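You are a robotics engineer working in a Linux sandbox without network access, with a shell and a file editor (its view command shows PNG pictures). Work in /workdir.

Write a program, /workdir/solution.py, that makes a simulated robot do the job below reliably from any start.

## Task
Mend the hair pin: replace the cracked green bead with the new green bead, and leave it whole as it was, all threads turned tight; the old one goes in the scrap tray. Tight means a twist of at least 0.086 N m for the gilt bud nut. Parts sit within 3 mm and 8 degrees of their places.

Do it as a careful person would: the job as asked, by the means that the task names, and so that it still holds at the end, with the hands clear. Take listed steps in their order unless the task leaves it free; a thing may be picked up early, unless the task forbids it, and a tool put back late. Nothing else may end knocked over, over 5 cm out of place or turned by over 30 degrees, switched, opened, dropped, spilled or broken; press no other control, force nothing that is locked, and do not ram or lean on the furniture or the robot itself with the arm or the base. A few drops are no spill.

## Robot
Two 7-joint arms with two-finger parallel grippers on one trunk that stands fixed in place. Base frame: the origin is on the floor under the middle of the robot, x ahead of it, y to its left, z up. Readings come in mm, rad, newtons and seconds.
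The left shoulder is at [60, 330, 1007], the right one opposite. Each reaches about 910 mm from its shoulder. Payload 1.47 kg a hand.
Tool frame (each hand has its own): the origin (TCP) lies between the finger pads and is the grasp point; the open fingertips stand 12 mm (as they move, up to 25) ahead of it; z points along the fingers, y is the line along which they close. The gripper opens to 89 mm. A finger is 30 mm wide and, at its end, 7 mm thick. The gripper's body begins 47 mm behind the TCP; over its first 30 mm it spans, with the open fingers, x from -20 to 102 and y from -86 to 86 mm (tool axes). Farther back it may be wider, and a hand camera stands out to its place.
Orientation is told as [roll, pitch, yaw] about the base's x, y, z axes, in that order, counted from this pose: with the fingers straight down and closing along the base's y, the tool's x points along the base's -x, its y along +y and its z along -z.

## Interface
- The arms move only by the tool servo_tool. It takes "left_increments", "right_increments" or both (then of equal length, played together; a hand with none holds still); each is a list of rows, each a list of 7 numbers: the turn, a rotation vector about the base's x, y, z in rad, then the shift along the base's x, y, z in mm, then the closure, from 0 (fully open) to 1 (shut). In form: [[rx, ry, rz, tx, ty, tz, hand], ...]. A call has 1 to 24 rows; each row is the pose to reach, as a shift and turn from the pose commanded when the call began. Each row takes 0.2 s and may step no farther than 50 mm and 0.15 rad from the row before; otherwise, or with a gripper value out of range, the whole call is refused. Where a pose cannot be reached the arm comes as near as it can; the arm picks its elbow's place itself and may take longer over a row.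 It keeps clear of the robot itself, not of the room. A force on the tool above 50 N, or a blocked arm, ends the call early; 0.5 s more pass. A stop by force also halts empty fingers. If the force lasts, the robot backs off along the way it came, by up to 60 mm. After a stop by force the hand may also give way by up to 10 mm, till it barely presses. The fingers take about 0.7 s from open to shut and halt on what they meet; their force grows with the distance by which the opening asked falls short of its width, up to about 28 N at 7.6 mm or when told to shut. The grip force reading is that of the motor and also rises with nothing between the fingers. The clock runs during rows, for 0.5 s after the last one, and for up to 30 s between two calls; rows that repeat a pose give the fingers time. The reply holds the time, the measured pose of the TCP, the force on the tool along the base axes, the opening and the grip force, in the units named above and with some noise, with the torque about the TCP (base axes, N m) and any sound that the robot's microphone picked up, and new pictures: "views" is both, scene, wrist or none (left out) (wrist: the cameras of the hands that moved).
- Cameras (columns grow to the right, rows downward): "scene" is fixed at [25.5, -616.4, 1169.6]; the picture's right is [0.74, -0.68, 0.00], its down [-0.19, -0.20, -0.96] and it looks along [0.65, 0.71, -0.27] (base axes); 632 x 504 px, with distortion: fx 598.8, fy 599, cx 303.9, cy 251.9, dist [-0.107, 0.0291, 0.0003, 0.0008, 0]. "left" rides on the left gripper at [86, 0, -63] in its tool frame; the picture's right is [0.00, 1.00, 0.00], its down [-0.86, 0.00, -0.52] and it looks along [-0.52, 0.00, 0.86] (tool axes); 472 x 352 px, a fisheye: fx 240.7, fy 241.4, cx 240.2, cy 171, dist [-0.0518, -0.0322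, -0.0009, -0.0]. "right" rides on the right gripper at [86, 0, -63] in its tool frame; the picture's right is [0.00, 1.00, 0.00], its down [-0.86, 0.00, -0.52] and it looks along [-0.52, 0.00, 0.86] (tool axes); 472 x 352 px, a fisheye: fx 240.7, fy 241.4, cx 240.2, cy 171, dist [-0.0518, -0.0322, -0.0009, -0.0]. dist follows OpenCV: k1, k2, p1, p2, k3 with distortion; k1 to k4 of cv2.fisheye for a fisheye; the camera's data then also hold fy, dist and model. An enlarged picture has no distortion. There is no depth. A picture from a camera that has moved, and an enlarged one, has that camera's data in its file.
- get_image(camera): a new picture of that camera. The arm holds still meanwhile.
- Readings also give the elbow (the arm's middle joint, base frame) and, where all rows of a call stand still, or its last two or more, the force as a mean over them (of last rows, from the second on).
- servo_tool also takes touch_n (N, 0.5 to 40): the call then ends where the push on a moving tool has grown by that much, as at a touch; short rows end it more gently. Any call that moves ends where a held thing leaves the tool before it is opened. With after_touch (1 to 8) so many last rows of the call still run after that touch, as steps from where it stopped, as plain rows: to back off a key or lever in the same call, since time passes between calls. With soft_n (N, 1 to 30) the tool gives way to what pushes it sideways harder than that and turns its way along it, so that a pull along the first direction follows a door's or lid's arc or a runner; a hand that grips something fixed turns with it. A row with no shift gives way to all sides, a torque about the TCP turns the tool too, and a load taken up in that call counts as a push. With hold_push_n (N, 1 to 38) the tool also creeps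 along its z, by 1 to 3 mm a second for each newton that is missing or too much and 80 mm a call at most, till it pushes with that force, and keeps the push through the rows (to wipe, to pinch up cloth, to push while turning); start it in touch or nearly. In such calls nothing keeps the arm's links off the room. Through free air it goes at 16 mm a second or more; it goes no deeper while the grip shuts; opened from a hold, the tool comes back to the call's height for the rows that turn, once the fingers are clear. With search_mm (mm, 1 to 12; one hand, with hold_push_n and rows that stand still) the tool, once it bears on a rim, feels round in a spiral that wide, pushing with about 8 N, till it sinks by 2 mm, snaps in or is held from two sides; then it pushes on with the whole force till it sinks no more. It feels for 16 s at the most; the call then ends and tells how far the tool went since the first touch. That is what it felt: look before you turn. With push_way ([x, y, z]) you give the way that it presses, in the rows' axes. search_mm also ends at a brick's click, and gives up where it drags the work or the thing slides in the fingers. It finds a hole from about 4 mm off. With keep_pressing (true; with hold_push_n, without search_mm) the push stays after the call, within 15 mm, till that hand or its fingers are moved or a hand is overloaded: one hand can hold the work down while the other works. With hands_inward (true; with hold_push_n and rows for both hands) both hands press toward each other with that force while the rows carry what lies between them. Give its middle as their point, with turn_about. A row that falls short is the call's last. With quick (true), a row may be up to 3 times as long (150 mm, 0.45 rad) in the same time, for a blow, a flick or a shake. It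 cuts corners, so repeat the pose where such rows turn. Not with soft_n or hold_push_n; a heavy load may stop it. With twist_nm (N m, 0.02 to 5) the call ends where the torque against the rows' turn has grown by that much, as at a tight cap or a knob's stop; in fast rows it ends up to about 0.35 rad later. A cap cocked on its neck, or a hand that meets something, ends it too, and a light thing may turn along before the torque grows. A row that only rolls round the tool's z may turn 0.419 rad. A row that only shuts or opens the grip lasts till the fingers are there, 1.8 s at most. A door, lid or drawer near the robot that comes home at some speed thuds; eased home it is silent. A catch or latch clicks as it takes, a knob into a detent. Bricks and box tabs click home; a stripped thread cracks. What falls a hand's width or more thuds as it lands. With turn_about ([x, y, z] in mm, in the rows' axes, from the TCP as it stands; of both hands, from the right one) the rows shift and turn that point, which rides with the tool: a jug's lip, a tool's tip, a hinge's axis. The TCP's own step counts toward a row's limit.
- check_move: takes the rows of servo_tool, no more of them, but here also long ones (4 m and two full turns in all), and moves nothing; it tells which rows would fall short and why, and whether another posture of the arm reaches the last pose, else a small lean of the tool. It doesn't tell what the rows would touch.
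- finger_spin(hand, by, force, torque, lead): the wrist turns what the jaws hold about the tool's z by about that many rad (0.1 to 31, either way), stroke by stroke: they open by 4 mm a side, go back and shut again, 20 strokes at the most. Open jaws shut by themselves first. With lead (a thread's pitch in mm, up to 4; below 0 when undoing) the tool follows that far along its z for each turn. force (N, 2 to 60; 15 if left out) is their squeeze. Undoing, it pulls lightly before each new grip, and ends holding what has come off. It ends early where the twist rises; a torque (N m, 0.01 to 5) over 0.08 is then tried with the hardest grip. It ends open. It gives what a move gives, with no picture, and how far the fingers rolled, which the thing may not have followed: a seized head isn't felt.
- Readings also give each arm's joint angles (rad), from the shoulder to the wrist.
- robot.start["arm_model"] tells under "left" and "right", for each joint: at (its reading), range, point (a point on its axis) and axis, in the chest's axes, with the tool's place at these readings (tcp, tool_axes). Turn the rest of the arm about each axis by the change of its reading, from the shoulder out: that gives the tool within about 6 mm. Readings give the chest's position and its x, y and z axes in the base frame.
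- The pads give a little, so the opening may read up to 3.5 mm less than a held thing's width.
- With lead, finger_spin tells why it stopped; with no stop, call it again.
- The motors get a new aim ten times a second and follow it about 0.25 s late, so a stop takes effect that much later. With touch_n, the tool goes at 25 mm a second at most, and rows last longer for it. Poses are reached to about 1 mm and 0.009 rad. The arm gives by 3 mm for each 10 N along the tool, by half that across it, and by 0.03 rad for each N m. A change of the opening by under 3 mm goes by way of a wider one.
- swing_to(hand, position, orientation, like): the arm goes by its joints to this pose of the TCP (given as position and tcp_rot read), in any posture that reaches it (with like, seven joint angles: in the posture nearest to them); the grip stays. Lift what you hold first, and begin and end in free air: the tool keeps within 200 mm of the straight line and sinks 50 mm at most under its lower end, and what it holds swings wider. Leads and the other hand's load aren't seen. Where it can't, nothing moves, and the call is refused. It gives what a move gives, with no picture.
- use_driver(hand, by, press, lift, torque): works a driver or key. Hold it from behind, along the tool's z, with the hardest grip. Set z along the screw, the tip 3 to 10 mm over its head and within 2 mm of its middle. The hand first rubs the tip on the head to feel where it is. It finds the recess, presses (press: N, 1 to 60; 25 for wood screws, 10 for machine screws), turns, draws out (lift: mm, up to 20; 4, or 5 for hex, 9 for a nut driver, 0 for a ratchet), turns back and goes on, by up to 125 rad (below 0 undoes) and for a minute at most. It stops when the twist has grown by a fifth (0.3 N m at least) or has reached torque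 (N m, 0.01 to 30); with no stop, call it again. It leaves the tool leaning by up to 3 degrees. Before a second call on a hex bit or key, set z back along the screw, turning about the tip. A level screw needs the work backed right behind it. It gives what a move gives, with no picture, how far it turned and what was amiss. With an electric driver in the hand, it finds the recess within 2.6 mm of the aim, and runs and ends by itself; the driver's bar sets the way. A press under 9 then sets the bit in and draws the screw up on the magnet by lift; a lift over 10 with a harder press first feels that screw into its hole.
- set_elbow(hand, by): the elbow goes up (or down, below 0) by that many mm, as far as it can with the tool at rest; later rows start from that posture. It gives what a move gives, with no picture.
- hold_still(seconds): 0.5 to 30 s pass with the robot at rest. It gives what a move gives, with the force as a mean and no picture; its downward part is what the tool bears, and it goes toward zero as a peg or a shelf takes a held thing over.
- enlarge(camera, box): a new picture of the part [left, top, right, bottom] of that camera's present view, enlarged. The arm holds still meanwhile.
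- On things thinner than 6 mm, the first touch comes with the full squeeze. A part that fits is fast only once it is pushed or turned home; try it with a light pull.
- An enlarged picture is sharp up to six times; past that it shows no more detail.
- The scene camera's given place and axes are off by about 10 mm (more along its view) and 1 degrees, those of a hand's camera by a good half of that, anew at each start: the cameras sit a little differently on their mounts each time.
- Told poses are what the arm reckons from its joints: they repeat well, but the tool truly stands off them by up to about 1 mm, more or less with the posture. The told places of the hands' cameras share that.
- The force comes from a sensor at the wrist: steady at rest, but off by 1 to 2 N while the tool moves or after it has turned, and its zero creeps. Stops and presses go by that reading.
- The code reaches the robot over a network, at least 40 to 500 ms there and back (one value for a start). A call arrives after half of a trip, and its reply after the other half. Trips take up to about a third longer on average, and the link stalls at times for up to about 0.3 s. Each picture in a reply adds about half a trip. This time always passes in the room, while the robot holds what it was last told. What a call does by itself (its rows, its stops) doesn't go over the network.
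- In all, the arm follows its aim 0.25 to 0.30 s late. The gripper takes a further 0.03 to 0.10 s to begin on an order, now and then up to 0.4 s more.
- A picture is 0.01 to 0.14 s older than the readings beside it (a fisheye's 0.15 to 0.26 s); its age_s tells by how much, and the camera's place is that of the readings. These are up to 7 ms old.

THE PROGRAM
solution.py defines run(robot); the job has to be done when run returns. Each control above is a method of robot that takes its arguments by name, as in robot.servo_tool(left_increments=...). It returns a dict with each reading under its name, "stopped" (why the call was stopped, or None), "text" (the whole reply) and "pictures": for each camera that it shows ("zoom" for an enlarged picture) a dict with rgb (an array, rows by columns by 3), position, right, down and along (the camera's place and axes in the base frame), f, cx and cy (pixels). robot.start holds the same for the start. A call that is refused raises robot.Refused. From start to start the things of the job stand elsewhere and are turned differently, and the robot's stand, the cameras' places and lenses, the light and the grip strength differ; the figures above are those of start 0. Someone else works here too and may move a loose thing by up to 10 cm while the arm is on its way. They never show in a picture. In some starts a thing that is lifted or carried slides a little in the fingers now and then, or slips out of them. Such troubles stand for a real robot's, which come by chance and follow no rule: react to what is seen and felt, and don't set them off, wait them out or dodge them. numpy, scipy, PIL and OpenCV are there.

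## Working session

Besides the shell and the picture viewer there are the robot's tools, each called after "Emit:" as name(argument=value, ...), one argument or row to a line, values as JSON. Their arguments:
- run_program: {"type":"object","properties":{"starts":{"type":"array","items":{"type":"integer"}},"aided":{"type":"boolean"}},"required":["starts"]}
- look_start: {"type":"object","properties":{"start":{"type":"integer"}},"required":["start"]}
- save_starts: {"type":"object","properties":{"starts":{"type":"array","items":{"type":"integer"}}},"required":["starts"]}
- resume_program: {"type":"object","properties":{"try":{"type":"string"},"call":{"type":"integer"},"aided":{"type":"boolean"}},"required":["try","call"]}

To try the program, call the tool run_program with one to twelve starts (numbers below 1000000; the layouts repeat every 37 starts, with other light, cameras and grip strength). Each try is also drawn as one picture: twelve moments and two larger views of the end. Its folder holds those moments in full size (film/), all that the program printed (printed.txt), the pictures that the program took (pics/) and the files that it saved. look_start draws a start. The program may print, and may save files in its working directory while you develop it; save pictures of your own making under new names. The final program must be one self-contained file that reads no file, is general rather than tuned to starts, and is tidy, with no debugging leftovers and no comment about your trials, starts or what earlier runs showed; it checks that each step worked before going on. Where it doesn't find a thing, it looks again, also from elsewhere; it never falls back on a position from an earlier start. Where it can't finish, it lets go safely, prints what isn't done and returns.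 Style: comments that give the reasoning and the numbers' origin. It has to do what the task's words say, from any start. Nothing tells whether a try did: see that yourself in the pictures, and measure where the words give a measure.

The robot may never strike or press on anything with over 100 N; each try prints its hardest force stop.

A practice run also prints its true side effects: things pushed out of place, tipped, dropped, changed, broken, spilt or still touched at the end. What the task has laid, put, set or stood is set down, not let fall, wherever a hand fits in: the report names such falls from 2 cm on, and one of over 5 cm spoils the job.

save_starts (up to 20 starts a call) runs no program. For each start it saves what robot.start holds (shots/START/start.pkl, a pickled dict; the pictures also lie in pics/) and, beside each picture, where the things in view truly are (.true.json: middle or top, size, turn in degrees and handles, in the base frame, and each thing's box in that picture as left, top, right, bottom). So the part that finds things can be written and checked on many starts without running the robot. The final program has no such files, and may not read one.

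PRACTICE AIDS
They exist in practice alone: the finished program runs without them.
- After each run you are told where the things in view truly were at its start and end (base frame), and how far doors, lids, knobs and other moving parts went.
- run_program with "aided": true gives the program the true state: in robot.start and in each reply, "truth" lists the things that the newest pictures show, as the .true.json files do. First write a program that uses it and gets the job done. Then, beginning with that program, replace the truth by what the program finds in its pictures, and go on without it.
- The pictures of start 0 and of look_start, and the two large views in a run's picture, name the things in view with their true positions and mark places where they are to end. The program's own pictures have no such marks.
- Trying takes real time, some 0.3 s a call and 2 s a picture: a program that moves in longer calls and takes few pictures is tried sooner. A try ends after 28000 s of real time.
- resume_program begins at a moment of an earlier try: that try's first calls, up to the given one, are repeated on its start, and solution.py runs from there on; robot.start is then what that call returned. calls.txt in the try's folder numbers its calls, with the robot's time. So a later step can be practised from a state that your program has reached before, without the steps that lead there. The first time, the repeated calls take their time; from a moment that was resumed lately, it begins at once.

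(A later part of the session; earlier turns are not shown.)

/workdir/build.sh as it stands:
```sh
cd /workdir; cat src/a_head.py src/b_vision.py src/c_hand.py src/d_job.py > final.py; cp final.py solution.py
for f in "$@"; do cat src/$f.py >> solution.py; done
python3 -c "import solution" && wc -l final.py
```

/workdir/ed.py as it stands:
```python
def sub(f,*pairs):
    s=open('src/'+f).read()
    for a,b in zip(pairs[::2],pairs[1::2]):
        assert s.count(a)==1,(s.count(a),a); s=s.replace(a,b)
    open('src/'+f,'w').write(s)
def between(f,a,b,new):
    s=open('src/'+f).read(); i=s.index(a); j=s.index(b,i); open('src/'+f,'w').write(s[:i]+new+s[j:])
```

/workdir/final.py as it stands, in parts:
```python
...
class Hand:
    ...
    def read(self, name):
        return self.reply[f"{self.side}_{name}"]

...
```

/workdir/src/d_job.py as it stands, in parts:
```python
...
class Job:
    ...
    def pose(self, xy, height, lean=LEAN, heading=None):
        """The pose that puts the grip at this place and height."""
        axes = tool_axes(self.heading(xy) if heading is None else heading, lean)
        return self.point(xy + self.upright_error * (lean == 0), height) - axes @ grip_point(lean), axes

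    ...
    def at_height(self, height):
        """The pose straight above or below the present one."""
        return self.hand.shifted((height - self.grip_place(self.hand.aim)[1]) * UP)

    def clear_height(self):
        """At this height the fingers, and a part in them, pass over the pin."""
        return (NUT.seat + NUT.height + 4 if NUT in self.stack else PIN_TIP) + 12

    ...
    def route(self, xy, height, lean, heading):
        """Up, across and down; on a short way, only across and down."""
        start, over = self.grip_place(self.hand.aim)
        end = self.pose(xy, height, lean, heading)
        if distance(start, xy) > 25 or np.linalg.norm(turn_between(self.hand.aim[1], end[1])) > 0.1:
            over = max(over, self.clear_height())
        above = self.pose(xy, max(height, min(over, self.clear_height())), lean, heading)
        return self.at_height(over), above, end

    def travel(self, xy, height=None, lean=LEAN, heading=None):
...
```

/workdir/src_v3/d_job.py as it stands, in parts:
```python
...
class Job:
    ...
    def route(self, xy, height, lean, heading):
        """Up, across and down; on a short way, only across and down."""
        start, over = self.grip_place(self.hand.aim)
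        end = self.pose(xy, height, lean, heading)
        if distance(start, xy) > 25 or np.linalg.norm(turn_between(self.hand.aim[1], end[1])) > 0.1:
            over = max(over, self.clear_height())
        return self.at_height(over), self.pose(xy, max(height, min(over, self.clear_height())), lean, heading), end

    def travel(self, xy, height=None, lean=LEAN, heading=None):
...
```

View /workdir/pics/a.png

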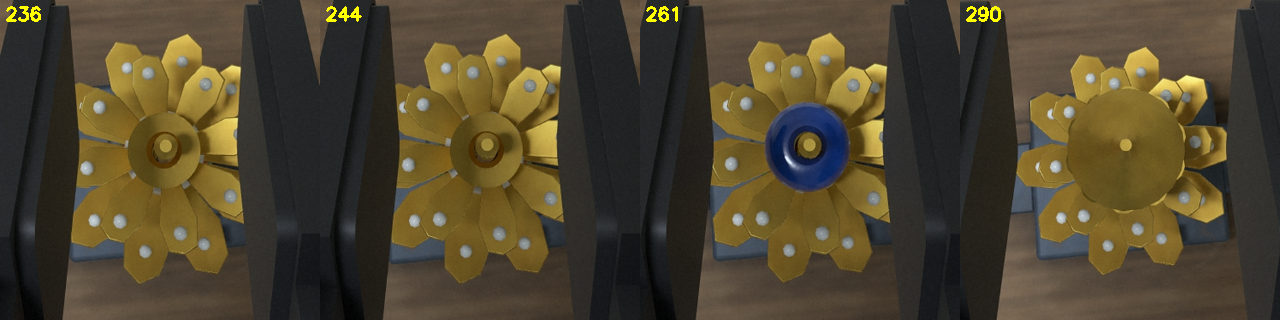

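```bash
cd /workdir && python3 - <<'E'
from ed import *
sub('d_job.py','''        return self.at_height(over), self.pose(xy, max(height, min(over, self.clear_height())), lean, heading), end
''','''        above = self.pose(xy, max(height, min(over, self.clear_height())), lean, heading)
        return self.at_height(over), above, end
''')
E
sh build.sh && cmp final.py solution.py && awk 'length>112' solution.py | wc -l && tail -5 solution.py
```

```text
1287 final.py
0
        print("Not done: " + "; ".join(words for words, *_ in steps) + ".")
    try:
        job.withdraw()
    except (Setback, robot.Refused) as trouble:
        print(f"The hand could not withdraw, as {trouble}.")
```

Emit:
run_program(
  starts=[137,138,139,140,141,142,143,144,145,146,147,148],
)

```text
start 137: the program ran to its end; ended at 920 s after 273 calls; force stops 0; side effects: none; picture: runs/057_start137/film.png
truly, at the start (base frame, mm): gilt foot cup middle [675.0, 120.0, 773.0], turned -90.0 degrees; new green bead middle [559.0, 158.0, 730.0], turned 101.0 degrees; fluted gilt bead middle [675.0, 120.0, 803.0], turned -90.0 degrees; red bead middle [675.0, 120.0, 816.0], turned -90.0 degrees; large petal ring middle [675.0, 120.0, 829.0], turned -90.0 degrees; white bead middle [675.0, 120.0, 841.0], turned -90.0 degrees; small petal ring middle [675.0, 120.0, 852.0], turned -90.0 degrees; blue bead middle [675.0, 120.0, 864.0], turned -90.0 degrees; gilt bud nut middle [675.0, 120.0, 882.0], turned -90.0 degrees; cracked green bead middle [675.0, 120.0, 788.0], turned -90.0 degrees; pin scrap top [612.0, 53.0, 724.0], turned -81.0 degrees; vice screw bar middle [350.0, -525.0, 866.0], turned to 0.0 degrees (shut 0.0, open 200.0)
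truly, at the end (base frame, mm): gilt foot cup middle [675.0, 119.0, 773.0], turned -90.0 degrees; new green bead middle [675.0, 119.0, 788.0], turned 101.0 degrees; fluted gilt bead middle [675.0, 119.0, 803.0], turned -90.0 degrees; red bead middle [675.0, 119.0, 816.0], turned -90.0 degrees; large petal ring middle [675.0, 119.0, 829.0], turned -90.0 degrees; white bead middle [675.0, 119.0, 841.0], turned -90.0 degrees; small petal ring middle [675.0, 119.0, 852.0], turned -88.0 degrees; blue bead middle [675.0, 119.0, 864.0], turned -92.0 degrees; gilt bud nut middle [675.0, 120.0, 882.0], turned -170.0 degrees; cracked green bead middle [614.0, 53.0, 734.0], turned -98.0 degrees; pin scrap top [612.0, 53.0, 724.0], turned -81.0 degrees; scrap tray middle [612.0, 53.0, 730.0], turned -81.0 degrees; vice screw bar middle [350.0, -525.0, 866.0], turned to 0.0 degrees (shut 0.0, open 200.0); hair pin leaflet middle [832.0, 119.0, 853.0], turned -93.0 degrees; iron wire spool middle [815.0, 410.0, 738.0], turned -90.0 degrees; vice jaw middle [350.0, -600.0, 890.0], slid to 0.0 (shut 0.0, open 80.0)
truly, parts that move: vice screw bar turns from 0 (shut) to 200 (open) degrees: 0 at the start, 0 to 0 on the way, 0 at the end; vice jaw slides from 0 (shut) to 80 (open) mm: 0 at the start, 0 to 0 on the way, 0 at the end
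The hair pin is mended, and the cracked bead is in the scrap tray.

start 138: the program ran to its end; ended at 956 s after 281 calls; force stops 0; side effects: none; picture: runs/057_start138/film.png
truly, at the start (base frame, mm): gilt foot cup middle [675.0, -80.0, 773.0], turned -90.0 degrees; new green bead middle [613.0, 68.0, 730.0], turned -122.0 degrees; fluted gilt bead middle [675.0, -80.0, 803.0], turned -90.0 degrees; red bead middle [675.0, -80.0, 816.0], turned -90.0 degrees; large petal ring middle [675.0, -80.0, 829.0], turned -90.0 degrees; white bead middle [675.0, -80.0, 841.0], turned -90.0 degrees; small petal ring middle [675.0, -80.0, 852.0], turned -90.0 degrees; blue bead middle [675.0, -80.0, 864.0], turned -90.0 degrees; gilt bud nut middle [675.0, -80.0, 882.0], turned -90.0 degrees; cracked green bead middle [675.0, -80.0, 788.0], turned -90.0 degrees; pin scrap top [593.0, -84.0, 724.0], turned -122.0 degrees
truly, at the end (base frame, mm): gilt foot cup middle [675.0, -80.0, 773.0], turned -90.0 degrees; new green bead middle [675.0, -80.0, 788.0], turned -135.0 degrees; fluted gilt bead middle [675.0, -81.0, 803.0], turned -90.0 degrees; red bead middle [675.0, -80.0, 816.0], turned -95.0 degrees; large petal ring middle [675.0, -80.0, 829.0], turned -90.0 degrees; white bead middle [675.0, -80.0, 841.0], turned -90.0 degrees; small petal ring middle [675.0, -80.0, 852.0], turned -90.0 degrees; blue bead middle [675.0, -80.0, 864.0], turned -88.0 degrees; gilt bud nut middle [675.0, -80.0, 882.0], turned 19.0 degrees; cracked green bead middle [594.0, -84.0, 734.0], turned -87.0 degrees; pin scrap top [593.0, -84.0, 724.0], turned -122.0 degrees; scrap tray middle [593.0, -84.0, 730.0], turned -122.0 degrees; hair pin leaflet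 middle [814.0, -56.0, 853.0], turned -90.0 degrees; steel wire spool middle [815.0, -375.0, 738.0], turned -90.0 degrees; brass wire spool middle [895.0, -365.0, 738.0], turned -90.0 degrees
The hair pin is mended, and the cracked bead is in the scrap tray.

start 139: the program ran to its end; ended at 896 s after 271 calls; force stops 0; side effects: none; picture: runs/057_start139/film.png
truly, at the start (base frame, mm): gilt foot cup middle [675.0, 120.0, 773.0], turned -90.0 degrees; new green bead middle [622.0, 225.0, 730.0], turned 154.0 degrees; fluted gilt bead middle [675.0, 120.0, 803.0], turned -90.0 degrees; red bead middle [675.0, 120.0, 816.0], turned -90.0 degrees; large petal ring middle [675.0, 120.0, 829.0], turned -90.0 degrees; white bead middle [675.0, 120.0, 841.0], turned -90.0 degrees; small petal ring middle [675.0, 120.0, 852.0], turned -90.0 degrees; blue bead middle [675.0, 120.0, 864.0], turned -90.0 degrees; gilt bud nut middle [675.0, 120.0, 882.0], turned -90.0 degrees; cracked green bead middle [675.0, 120.0, 788.0], turned -90.0 degrees; pin scrap top [646.0, 25.0, 724.0], turned 164.0 degrees
truly, at the end (base frame, mm): gilt foot cup middle [675.0, 120.0, 773.0], turned -90.0 degrees; new green bead middle [675.0, 120.0, 788.0], turned 146.0 degrees; fluted gilt bead middle [675.0, 120.0, 803.0], turned -91.0 degrees; red bead middle [675.0, 120.0, 816.0], turned -91.0 degrees; large petal ring middle [675.0, 120.0, 829.0], turned -95.0 degrees; white bead middle [675.0, 120.0, 841.0], turned -90.0 degrees; small petal ring middle [675.0, 120.0, 852.0], turned -90.0 degrees; blue bead middle [675.0, 120.0, 864.0], turned -90.0 degrees; gilt bud nut middle [675.0, 120.0, 882.0], turned -169.0 degrees; cracked green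 bead middle [648.0, 26.0, 734.0], turned -99.0 degrees; pin scrap top [646.0, 25.0, 724.0], turned 164.0 degrees; vice screw bar middle [350.0, -525.0, 866.0], turned to 0.0 degrees (shut 0.0, open 200.0); hair pin leaflet middle [833.0, 118.0, 853.0], turned -90.0 degrees; scrap tray middle [646.0, 25.0, 730.0], turned 164.0 degrees; iron wire spool middle [815.0, 410.0, 738.0], turned -90.0 degrees; vice jaw middle [350.0, -600.0, 890.0], slid to 0.0 (shut 0.0, open 80.0)
truly, parts that move: vice screw bar turns from 0 (shut) to 200 (open) degrees: 0 at the start, 0 to 0 on the way, 0 at the end; vice jaw slides from 0 (shut) to 80 (open) mm: 0 at the start, 0 to 0 on the way, 0 at the end
The hair pin is mended, and the cracked bead is in the scrap tray.

start 140: the program ran to its end; ended at 878 s after 269 calls; force stops 0; side effects: none; picture: runs/057_start140/film.png
truly, at the start (base frame, mm): gilt foot cup middle [675.0, 20.0, 773.0], turned -90.0 degrees; new green bead middle [593.0, 134.0, 730.0], turned 116.0 degrees; fluted gilt bead middle [675.0, 20.0, 803.0], turned -90.0 degrees; red bead middle [675.0, 20.0, 816.0], turned -90.0 degrees; large petal ring middle [675.0, 20.0, 829.0], turned -90.0 degrees; white bead middle [675.0, 20.0, 841.0], turned -90.0 degrees; small petal ring middle [675.0, 20.0, 852.0], turned -90.0 degrees; blue bead middle [675.0, 20.0, 864.0], turned -90.0 degrees; gilt bud nut middle [675.0, 20.0, 882.0], turned -90.0 degrees; cracked green bead middle [675.0, 20.0, 788.0], turned -90.0 degrees; pin scrap top [591.0, -11.0, 724.0], turned -87.0 degrees
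truly, at the end (base frame, mm): gilt foot cup middle [675.0, 20.0, 773.0], turned -90.0 degrees; new green bead middle [675.0, 20.0, 788.0], turned 110.0 degrees; fluted gilt bead middle [675.0, 20.0, 803.0], turned -89.0 degrees; red bead middle [675.0, 20.0, 816.0], turned -91.0 degrees; large petal ring middle [675.0, 20.0, 829.0], turned -89.0 degrees; white bead middle [675.0, 20.0, 841.0], turned -89.0 degrees; small petal ring middle [675.0, 20.0, 852.0], turned -89.0 degrees; blue bead middle [675.0, 20.0, 864.0], turned -89.0 degrees; gilt bud nut middle [675.0, 20.0, 882.0], turned -154.0 degrees; cracked green bead middle [592.0, -9.0, 734.0], turned -92.0 degrees; pin scrap top [591.0, -11.0, 724.0], turned -87.0 degrees; scrap tray middle [591.0, -11.0, 730.0], turned -87.0 degrees; hair pin leaflet middle [826.0, -1.0, 853.0], turned -91.0 degrees; iron wire spool middle [815.0, 310.0, 738.0], turned -90.0 degrees; steel casting flask middle [705.0, 485.0, 795.0], turned -90.0 degrees; copper wire spool middle [810.0, 395.0, 738.0], turned -90.0 degrees
truly, parts that move: vice screw bar turns from 0 (shut) to 200 (open) degrees: 0 at the start, 0 to 0 on the way, 0 at the end
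The hair pin is mended, and the cracked bead is in the scrap tray.

start 141: the program ran to its end; ended at 1006 s after 326 calls; force stops 0; side effects: none; picture: runs/057_start141/film.png
truly, at the start (base frame, mm): gilt foot cup middle [675.0, 20.0, 773.0], turned -90.0 degrees; new green bead middle [576.0, 80.0, 730.0], turned -23.0 degrees; fluted gilt bead middle [675.0, 20.0, 803.0], turned -90.0 degrees; red bead middle [675.0, 20.0, 816.0], turned -90.0 degrees; large petal ring middle [675.0, 20.0, 829.0], turned -90.0 degrees; white bead middle [675.0, 20.0, 841.0], turned -90.0 degrees; small petal ring middle [675.0, 20.0, 852.0], turned -90.0 degrees; blue bead middle [675.0, 20.0, 864.0], turned -90.0 degrees; gilt bud nut middle [675.0, 20.0, 882.0], turned -90.0 degrees; cracked green bead middle [675.0, 20.0, 788.0], turned -90.0 degrees; pin scrap top [690.0, -180.0, 724.0], turned -90.0 degrees
truly, at the end (base frame, mm): gilt foot cup middle [675.0, 20.0, 773.0], turned -90.0 degrees; new green bead middle [675.0, 20.0, 788.0], turned -24.0 degrees; fluted gilt bead middle [675.0, 20.0, 803.0], turned -89.0 degrees; red bead middle [675.0, 20.0, 816.0], turned -86.0 degrees; large petal ring middle [675.0, 20.0, 829.0], turned -89.0 degrees; white bead middle [675.0, 20.0, 841.0], turned -38.0 degrees; small petal ring middle [675.0, 19.0, 852.0], turned -89.0 degrees; blue bead middle [675.0, 20.0, 864.0], turned -88.0 degrees; gilt bud nut middle [675.0, 20.0, 882.0], turned -154.0 degrees; cracked green bead middle [692.0, -178.0, 734.0], turned -101.0 degrees; pin scrap top [690.0, -180.0, 724.0], turned -90.0 degrees; hair pin leaflet middle [845.0, 35.0, 853.0], turned -91.0 degrees; iron wire spool middle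 [815.0, 310.0, 738.0], turned -90.0 degrees; steel casting flask middle [705.0, 485.0, 795.0], turned -90.0 degrees; copper wire spool middle [810.0, 395.0, 738.0], turned -90.0 degrees; vice screw bar middle [350.0, -625.0, 866.0], turned to 0.0 degrees (shut 0.0, open 200.0)
truly, parts that move: vice screw bar turns from 0 (shut) to 200 (open) degrees: 0 at the start, 0 to 0 on the way, 0 at the end
Trying again, as stopped in row 16 (left hand): the held thing left the tool; the commanded pose is now the measured one.
The hair pin is mended, and the cracked bead is in the scrap tray.

start 142: the program ran to its end; ended at 929 s after 285 calls; force stops 0; side effects: none; picture: runs/057_start142/film.png
truly, at the start (base frame, mm): gilt foot cup middle [675.0, 20.0, 773.0], turned -90.0 degrees; new green bead middle [696.0, -61.0, 730.0], turned -4.0 degrees; fluted gilt bead middle [675.0, 20.0, 803.0], turned -90.0 degrees; red bead middle [675.0, 20.0, 816.0], turned -90.0 degrees; large petal ring middle [675.0, 20.0, 829.0], turned -90.0 degrees; white bead middle [675.0, 20.0, 841.0], turned -90.0 degrees; small petal ring middle [675.0, 20.0, 852.0], turned -90.0 degrees; blue bead middle [675.0, 20.0, 864.0], turned -90.0 degrees; gilt bud nut middle [675.0, 20.0, 882.0], turned -90.0 degrees; cracked green bead middle [675.0, 20.0, 788.0], turned -90.0 degrees; pin scrap top [690.0, -180.0, 724.0], turned -90.0 degrees
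truly, at the end (base frame, mm): gilt foot cup middle [675.0, 20.0, 773.0], turned -90.0 degrees; new green bead middle [675.0, 20.0, 788.0], turned -38.0 degrees; fluted gilt bead middle [675.0, 20.0, 803.0], turned -87.0 degrees; red bead middle [675.0, 20.0, 816.0], turned -90.0 degrees; large petal ring middle [675.0, 20.0, 829.0], turned -89.0 degrees; white bead middle [675.0, 20.0, 841.0], turned -89.0 degrees; small petal ring middle [675.0, 20.0, 852.0], turned -89.0 degrees; blue bead middle [675.0, 20.0, 864.0], turned -86.0 degrees; gilt bud nut middle [675.0, 20.0, 882.0], turned -148.0 degrees; cracked green bead middle [691.0, -178.0, 734.0], turned -102.0 degrees; pin scrap top [690.0, -180.0, 724.0], turned -90.0 degrees; hair pin leaflet middle [846.0, 20.0, 853.0], turned -90.0 degrees; iron wire spool middle [815.0, 310.0, 738.0], turned -90.0 degrees; steel casting flask middle [705.0, 485.0, 795.0], turned -90.0 degrees; copper wire spool middle [810.0, 395.0, 738.0], turned -90.0 degrees; vice screw bar middle [350.0, -625.0, 866.0], turned to 0.0 degrees (shut 0.0, open 200.0)
truly, parts that move: vice screw bar turns from 0 (shut) to 200 (open) degrees: 0 at the start, 0 to 0 on the way, 0 at the end
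The hair pin is mended, and the cracked bead is in the scrap tray.

start 143: the program ran to its end; ended at 1049 s after 333 calls; force stops 0; side effects: none; picture: runs/057_start143/film.png
truly, at the start (base frame, mm): gilt foot cup middle [675.0, 20.0, 773.0], turned -90.0 degrees; new green bead middle [658.0, 350.0, 730.0], turned -15.0 degrees; fluted gilt bead middle [675.0, 20.0, 803.0], turned -90.0 degrees; red bead middle [675.0, 20.0, 816.0], turned -90.0 degrees; large petal ring middle [675.0, 20.0, 829.0], turned -90.0 degrees; white bead middle [675.0, 20.0, 841.0], turned -90.0 degrees; small petal ring middle [675.0, 20.0, 852.0], turned -90.0 degrees; blue bead middle [675.0, 20.0, 864.0], turned -90.0 degrees; gilt bud nut middle [675.0, 20.0, 882.0], turned -90.0 degrees; cracked green bead middle [675.0, 20.0, 788.0], turned -90.0 degrees; pin scrap top [690.0, -180.0, 724.0], turned -90.0 degrees
truly, at the end (base frame, mm): gilt foot cup middle [675.0, 20.0, 773.0], turned -90.0 degrees; new green bead middle [675.0, 20.0, 788.0], turned -84.0 degrees; fluted gilt bead middle [675.0, 20.0, 803.0], turned -90.0 degrees; red bead middle [675.0, 19.0, 816.0], turned -89.0 degrees; large petal ring middle [675.0, 20.0, 829.0], turned -89.0 degrees; white bead middle [675.0, 20.0, 841.0], turned -81.0 degrees; small petal ring middle [675.0, 20.0, 852.0], turned -90.0 degrees; blue bead middle [675.0, 20.0, 864.0], turned -88.0 degrees; gilt bud nut middle [675.0, 20.0, 882.0], turned 74.0 degrees; cracked green bead middle [691.0, -180.0, 734.0], turned -103.0 degrees; pin scrap top [690.0, -180.0, 724.0], turned -90.0 degrees; hair pin leaflet middle [846.0, 20.0, 853.0], turned -90.0 degrees; iron wire spool middle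 [815.0, 310.0, 738.0], turned -90.0 degrees; steel casting flask middle [705.0, 485.0, 795.0], turned -90.0 degrees; copper wire spool middle [810.0, 395.0, 738.0], turned -90.0 degrees; vice screw bar middle [350.0, -625.0, 866.0], turned to 0.0 degrees (shut 0.0, open 200.0)
truly, parts that move: vice screw bar turns from 0 (shut) to 200 (open) degrees: 0 at the start, 0 to 0 on the way, 0 at the end
Trying again, as stopped in row 13 (left hand): the held thing left the tool; the commanded pose is now the measured one.
The hair pin is mended, and the cracked bead is in the scrap tray.

start 144: the program ran to its end; ended at 992 s after 291 calls; force stops 0; side effects: none; picture: runs/057_start144/film.png
truly, at the start (base frame, mm): gilt foot cup middle [675.0, 20.0, 773.0], turned -90.0 degrees; new green bead middle [617.0, 15.0, 730.0], turned -139.0 degrees; fluted gilt bead middle [675.0, 20.0, 803.0], turned -90.0 degrees; red bead middle [675.0, 20.0, 816.0], turned -90.0 degrees; large petal ring middle [675.0, 20.0, 829.0], turned -90.0 degrees; white bead middle [675.0, 20.0, 841.0], turned -90.0 degrees; small petal ring middle [675.0, 20.0, 852.0], turned -90.0 degrees; blue bead middle [675.0, 20.0, 864.0], turned -90.0 degrees; gilt bud nut middle [675.0, 20.0, 882.0], turned -90.0 degrees; cracked green bead middle [675.0, 20.0, 788.0], turned -90.0 degrees; pin scrap top [690.0, -180.0, 724.0], turned -90.0 degrees
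truly, at the end (base frame, mm): gilt foot cup middle [675.0, 20.0, 773.0], turned -90.0 degrees; new green bead middle [675.0, 20.0, 788.0], turned -146.0 degrees; fluted gilt bead middle [675.0, 20.0, 803.0], turned -89.0 degrees; red bead middle [675.0, 20.0, 816.0], turned -89.0 degrees; large petal ring middle [675.0, 19.0, 829.0], turned -88.0 degrees; white bead middle [675.0, 20.0, 841.0], turned -89.0 degrees; small petal ring middle [675.0, 19.0, 852.0], turned -89.0 degrees; blue bead middle [675.0, 20.0, 864.0], turned -89.0 degrees; gilt bud nut middle [675.0, 20.0, 882.0], turned -158.0 degrees; cracked green bead middle [692.0, -178.0, 734.0], turned -102.0 degrees; pin scrap top [690.0, -180.0, 724.0], turned -90.0 degrees; hair pin leaflet middle [846.0, 20.0, 853.0], turned -90.0 degrees; iron wire spool middle [815.0, 310.0, 738.0], turned -90.0 degrees; steel casting flask middle [705.0, 485.0, 795.0], turned -90.0 degrees; copper wire spool middle [810.0, 395.0, 738.0], turned -90.0 degrees; vice screw bar middle [350.0, -625.0, 866.0], turned to 0.0 degrees (shut 0.0, open 200.0)
truly, parts that move: vice screw bar turns from 0 (shut) to 200 (open) degrees: 0 at the start, 0 to 0 on the way, 0 at the end
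Trying again, as the gilt bud nut is not in the fingers.
The hair pin is mended, and the cracked bead is in the scrap tray.

start 145: the program ran to its end; ended at 991 s after 291 calls; force stops 0; side effects: none; picture: runs/057_start145/film.png
truly, at the start (base frame, mm): gilt foot cup middle [675.0, -30.0, 773.0], turned -90.0 degrees; new green bead middle [599.0, 237.0, 730.0], turned 167.0 degrees; fluted gilt bead middle [675.0, -30.0, 803.0], turned -90.0 degrees; red bead middle [675.0, -30.0, 816.0], turned -90.0 degrees; large petal ring middle [675.0, -30.0, 829.0], turned -90.0 degrees; white bead middle [675.0, -30.0, 841.0], turned -90.0 degrees; small petal ring middle [675.0, -30.0, 852.0], turned -90.0 degrees; blue bead middle [675.0, -30.0, 864.0], turned -90.0 degrees; gilt bud nut middle [675.0, -30.0, 882.0], turned -90.0 degrees; cracked green bead middle [675.0, -30.0, 788.0], turned -90.0 degrees; pin scrap top [600.0, 30.0, 724.0], turned 172.0 degrees
truly, at the end (base frame, mm): gilt foot cup middle [675.0, -30.0, 773.0], turned -90.0 degrees; new green bead middle [675.0, -30.0, 788.0], turned 137.0 degrees; fluted gilt bead middle [675.0, -30.0, 803.0], turned -90.0 degrees; red bead middle [675.0, -30.0, 816.0], turned -90.0 degrees; large petal ring middle [675.0, -30.0, 829.0], turned -91.0 degrees; small petal ring middle [675.0, -30.0, 852.0], turned -90.0 degrees; blue bead middle [675.0, -30.0, 864.0], turned -90.0 degrees; gilt bud nut middle [675.0, -30.0, 882.0], turned -167.0 degrees; cracked green bead middle [599.0, 30.0, 734.0], turned -81.0 degrees; pin scrap top [600.0, 30.0, 724.0], turned 172.0 degrees; scrap tray middle [600.0, 30.0, 730.0], turned 172.0 degrees; hair pin leaflet middle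 [815.0, -11.0, 853.0], turned -90.0 degrees; steel wire spool middle [815.0, -325.0, 738.0], turned -90.0 degrees; brass wire spool middle [895.0, -315.0, 738.0], turned -90.0 degrees
The hair pin is mended, and the cracked bead is in the scrap tray.

start 146: the program ran to its end; ended at 914 s after 274 calls; force stops 0; side effects: none; picture: runs/057_start146/film.png
truly, at the start (base frame, mm): gilt foot cup middle [675.0, 70.0, 773.0], turned -90.0 degrees; new green bead middle [578.0, 352.0, 730.0], turned 1.0 degrees; fluted gilt bead middle [675.0, 70.0, 803.0], turned -90.0 degrees; red bead middle [675.0, 70.0, 816.0], turned -90.0 degrees; large petal ring middle [675.0, 70.0, 829.0], turned -90.0 degrees; white bead middle [675.0, 70.0, 841.0], turned -90.0 degrees; small petal ring middle [675.0, 70.0, 852.0], turned -90.0 degrees; blue bead middle [675.0, 70.0, 864.0], turned -90.0 degrees; gilt bud nut middle [675.0, 70.0, 882.0], turned -90.0 degrees; cracked green bead middle [675.0, 70.0, 788.0], turned -90.0 degrees; pin scrap top [690.0, -130.0, 724.0], turned -90.0 degrees
truly, at the end (base frame, mm): gilt foot cup middle [675.0, 70.0, 773.0], turned -90.0 degrees; new green bead middle [675.0, 69.0, 788.0], turned -64.0 degrees; fluted gilt bead middle [675.0, 69.0, 803.0], turned -90.0 degrees; red bead middle [675.0, 69.0, 816.0], turned -90.0 degrees; large petal ring middle [675.0, 69.0, 829.0], turned -89.0 degrees; white bead middle [675.0, 69.0, 841.0], turned -89.0 degrees; small petal ring middle [675.0, 69.0, 852.0], turned -89.0 degrees; blue bead middle [675.0, 69.0, 864.0], turned -89.0 degrees; gilt bud nut middle [675.0, 70.0, 882.0], turned -151.0 degrees; cracked green bead middle [691.0, -131.0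, 734.0], turned -103.0 degrees; pin scrap top [690.0, -130.0, 724.0], turned -90.0 degrees; hair pin leaflet middle [845.0, 79.0, 853.0], turned -89.0 degrees; iron wire spool middle [815.0, 360.0, 738.0], turned -90.0 degrees; vice screw bar middle [350.0, -575.0, 866.0], turned to 0.0 degrees (shut 0.0, open 200.0); steel casting flask middle [705.0, 535.0, 795.0], turned -90.0 degrees; copper wire spool middle [810.0, 445.0, 738.0], turned -90.0 degrees
truly, parts that move: vice screw bar turns from 0 (shut) to 200 (open) degrees: 0 at the start, 0 to 0 on the way, 0 at the end; vice jaw slides from 0 (shut) to 80 (open) mm: 0 at the start, 0 to 0 on the way, 0 at the end
The hair pin is mended, and the cracked bead is in the scrap tray.

start 147: the program ran to its end; ended at 901 s after 274 calls; force stops 0; side effects: none; picture: runs/057_start147/film.png
truly, at the start (base frame, mm): gilt foot cup middle [675.0, 20.0, 773.0], turned -90.0 degrees; new green bead middle [692.0, 99.0, 730.0], turned 115.0 degrees; fluted gilt bead middle [675.0, 20.0, 803.0], turned -90.0 degrees; red bead middle [675.0, 20.0, 816.0], turned -90.0 degrees; large petal ring middle [675.0, 20.0, 829.0], turned -90.0 degrees; white bead middle [675.0, 20.0, 841.0], turned -90.0 degrees; small petal ring middle [675.0, 20.0, 852.0], turned -90.0 degrees; blue bead middle [675.0, 20.0, 864.0], turned -90.0 degrees; gilt bud nut middle [675.0, 20.0, 882.0], turned -90.0 degrees; cracked green bead middle [675.0, 20.0, 788.0], turned -90.0 degrees; pin scrap top [690.0, -180.0, 724.0], turned -90.0 degrees
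truly, at the end (base frame, mm): gilt foot cup middle [675.0, 20.0, 773.0], turned -90.0 degrees; new green bead middle [675.0, 20.0, 788.0], turned 118.0 degrees; fluted gilt bead middle [675.0, 20.0, 803.0], turned -90.0 degrees; red bead middle [675.0, 20.0, 816.0], turned -90.0 degrees; large petal ring middle [675.0, 20.0, 829.0], turned -90.0 degrees; white bead middle [675.0, 20.0, 841.0], turned -89.0 degrees; small petal ring middle [675.0, 19.0, 852.0], turned -90.0 degrees; blue bead middle [675.0, 20.0, 864.0], turned -89.0 degrees; gilt bud nut middle [675.0, 20.0, 882.0], turned -155.0 degrees; cracked green bead middle [689.0, -181.0, 734.0], turned -102.0 degrees; pin scrap top [690.0, -180.0, 724.0], turned -90.0 degrees; hair pin leaflet middle [846.0, 20.0, 853.0], turned -90.0 degrees; iron wire spool middle [815.0, 310.0, 738.0], turned -90.0 degrees; steel casting flask middle [705.0, 485.0, 795.0], turned -90.0 degrees; copper wire spool middle [810.0, 395.0, 738.0], turned -90.0 degrees; vice screw bar middle [350.0, -625.0, 866.0], turned to 0.0 degrees (shut 0.0, open 200.0)
truly, parts that move: vice screw bar turns from 0 (shut) to 200 (open) degrees: 0 at the start, 0 to 0 on the way, 0 at the end
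The hair pin is mended, and the cracked bead is in the scrap tray.

start 148: the program ran to its end; ended at 940 s after 285 calls; force stops 0; side effects: none; picture: runs/057_start148/film.png
truly, at the start (base frame, mm): gilt foot cup middle [675.0, -30.0, 773.0], turned -90.0 degrees; new green bead middle [716.0, -90.0, 730.0], turned -180.0 degrees; fluted gilt bead middle [675.0, -30.0, 803.0], turned -90.0 degrees; red bead middle [675.0, -30.0, 816.0], turned -90.0 degrees; large petal ring middle [675.0, -30.0, 829.0], turned -90.0 degrees; white bead middle [675.0, -30.0, 841.0], turned -90.0 degrees; small petal ring middle [675.0, -30.0, 852.0], turned -90.0 degrees; blue bead middle [675.0, -30.0, 864.0], turned -90.0 degrees; gilt bud nut middle [675.0, -30.0, 882.0], turned -90.0 degrees; cracked green bead middle [675.0, -30.0, 788.0], turned -90.0 degrees; pin scrap top [690.0, -230.0, 724.0], turned -90.0 degrees
truly, at the end (base frame, mm): gilt foot cup middle [675.0, -31.0, 773.0], turned -90.0 degrees; new green bead middle [675.0, -30.0, 788.0], turned 147.0 degrees; fluted gilt bead middle [675.0, -30.0, 803.0], turned -91.0 degrees; red bead middle [675.0, -30.0, 816.0], turned -90.0 degrees; large petal ring middle [675.0, -31.0, 829.0], turned -91.0 degrees; white bead middle [675.0, -31.0, 841.0], turned -90.0 degrees; small petal ring middle [675.0, -30.0, 852.0], turned -90.0 degrees; blue bead middle [675.0, -30.0, 864.0], turned -90.0 degrees; gilt bud nut middle [675.0, -30.0, 882.0], turned -167.0 degrees; cracked green bead middle [691.0, -228.0, 734.0], turned -107.0 degrees; pin scrap top [690.0, -230.0, 724.0], turned -90.0 degrees; scrap tray middle [690.0, -230.0, 730.0], turned -90.0 degrees; hair pin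 leaflet middle [846.0, -30.0, 853.0], turned -90.0 degrees; steel wire spool middle [815.0, -325.0, 738.0], turned -90.0 degrees; brass wire spool middle [895.0, -315.0, 738.0], turned -90.0 degrees
The hair pin is mended, and the cracked bead is in the scrap tray.
```

```bash
cd /workdir && cmp solution.py final.py && wc -l solution.py && python -c "import ast;ast.parse(open('solution.py').read());print('ok')" && grep -nE "open\(|imwrite|truth|pickle|np\.load|np\.save" solution.py
```

```text
1287 solution.py
ok
```

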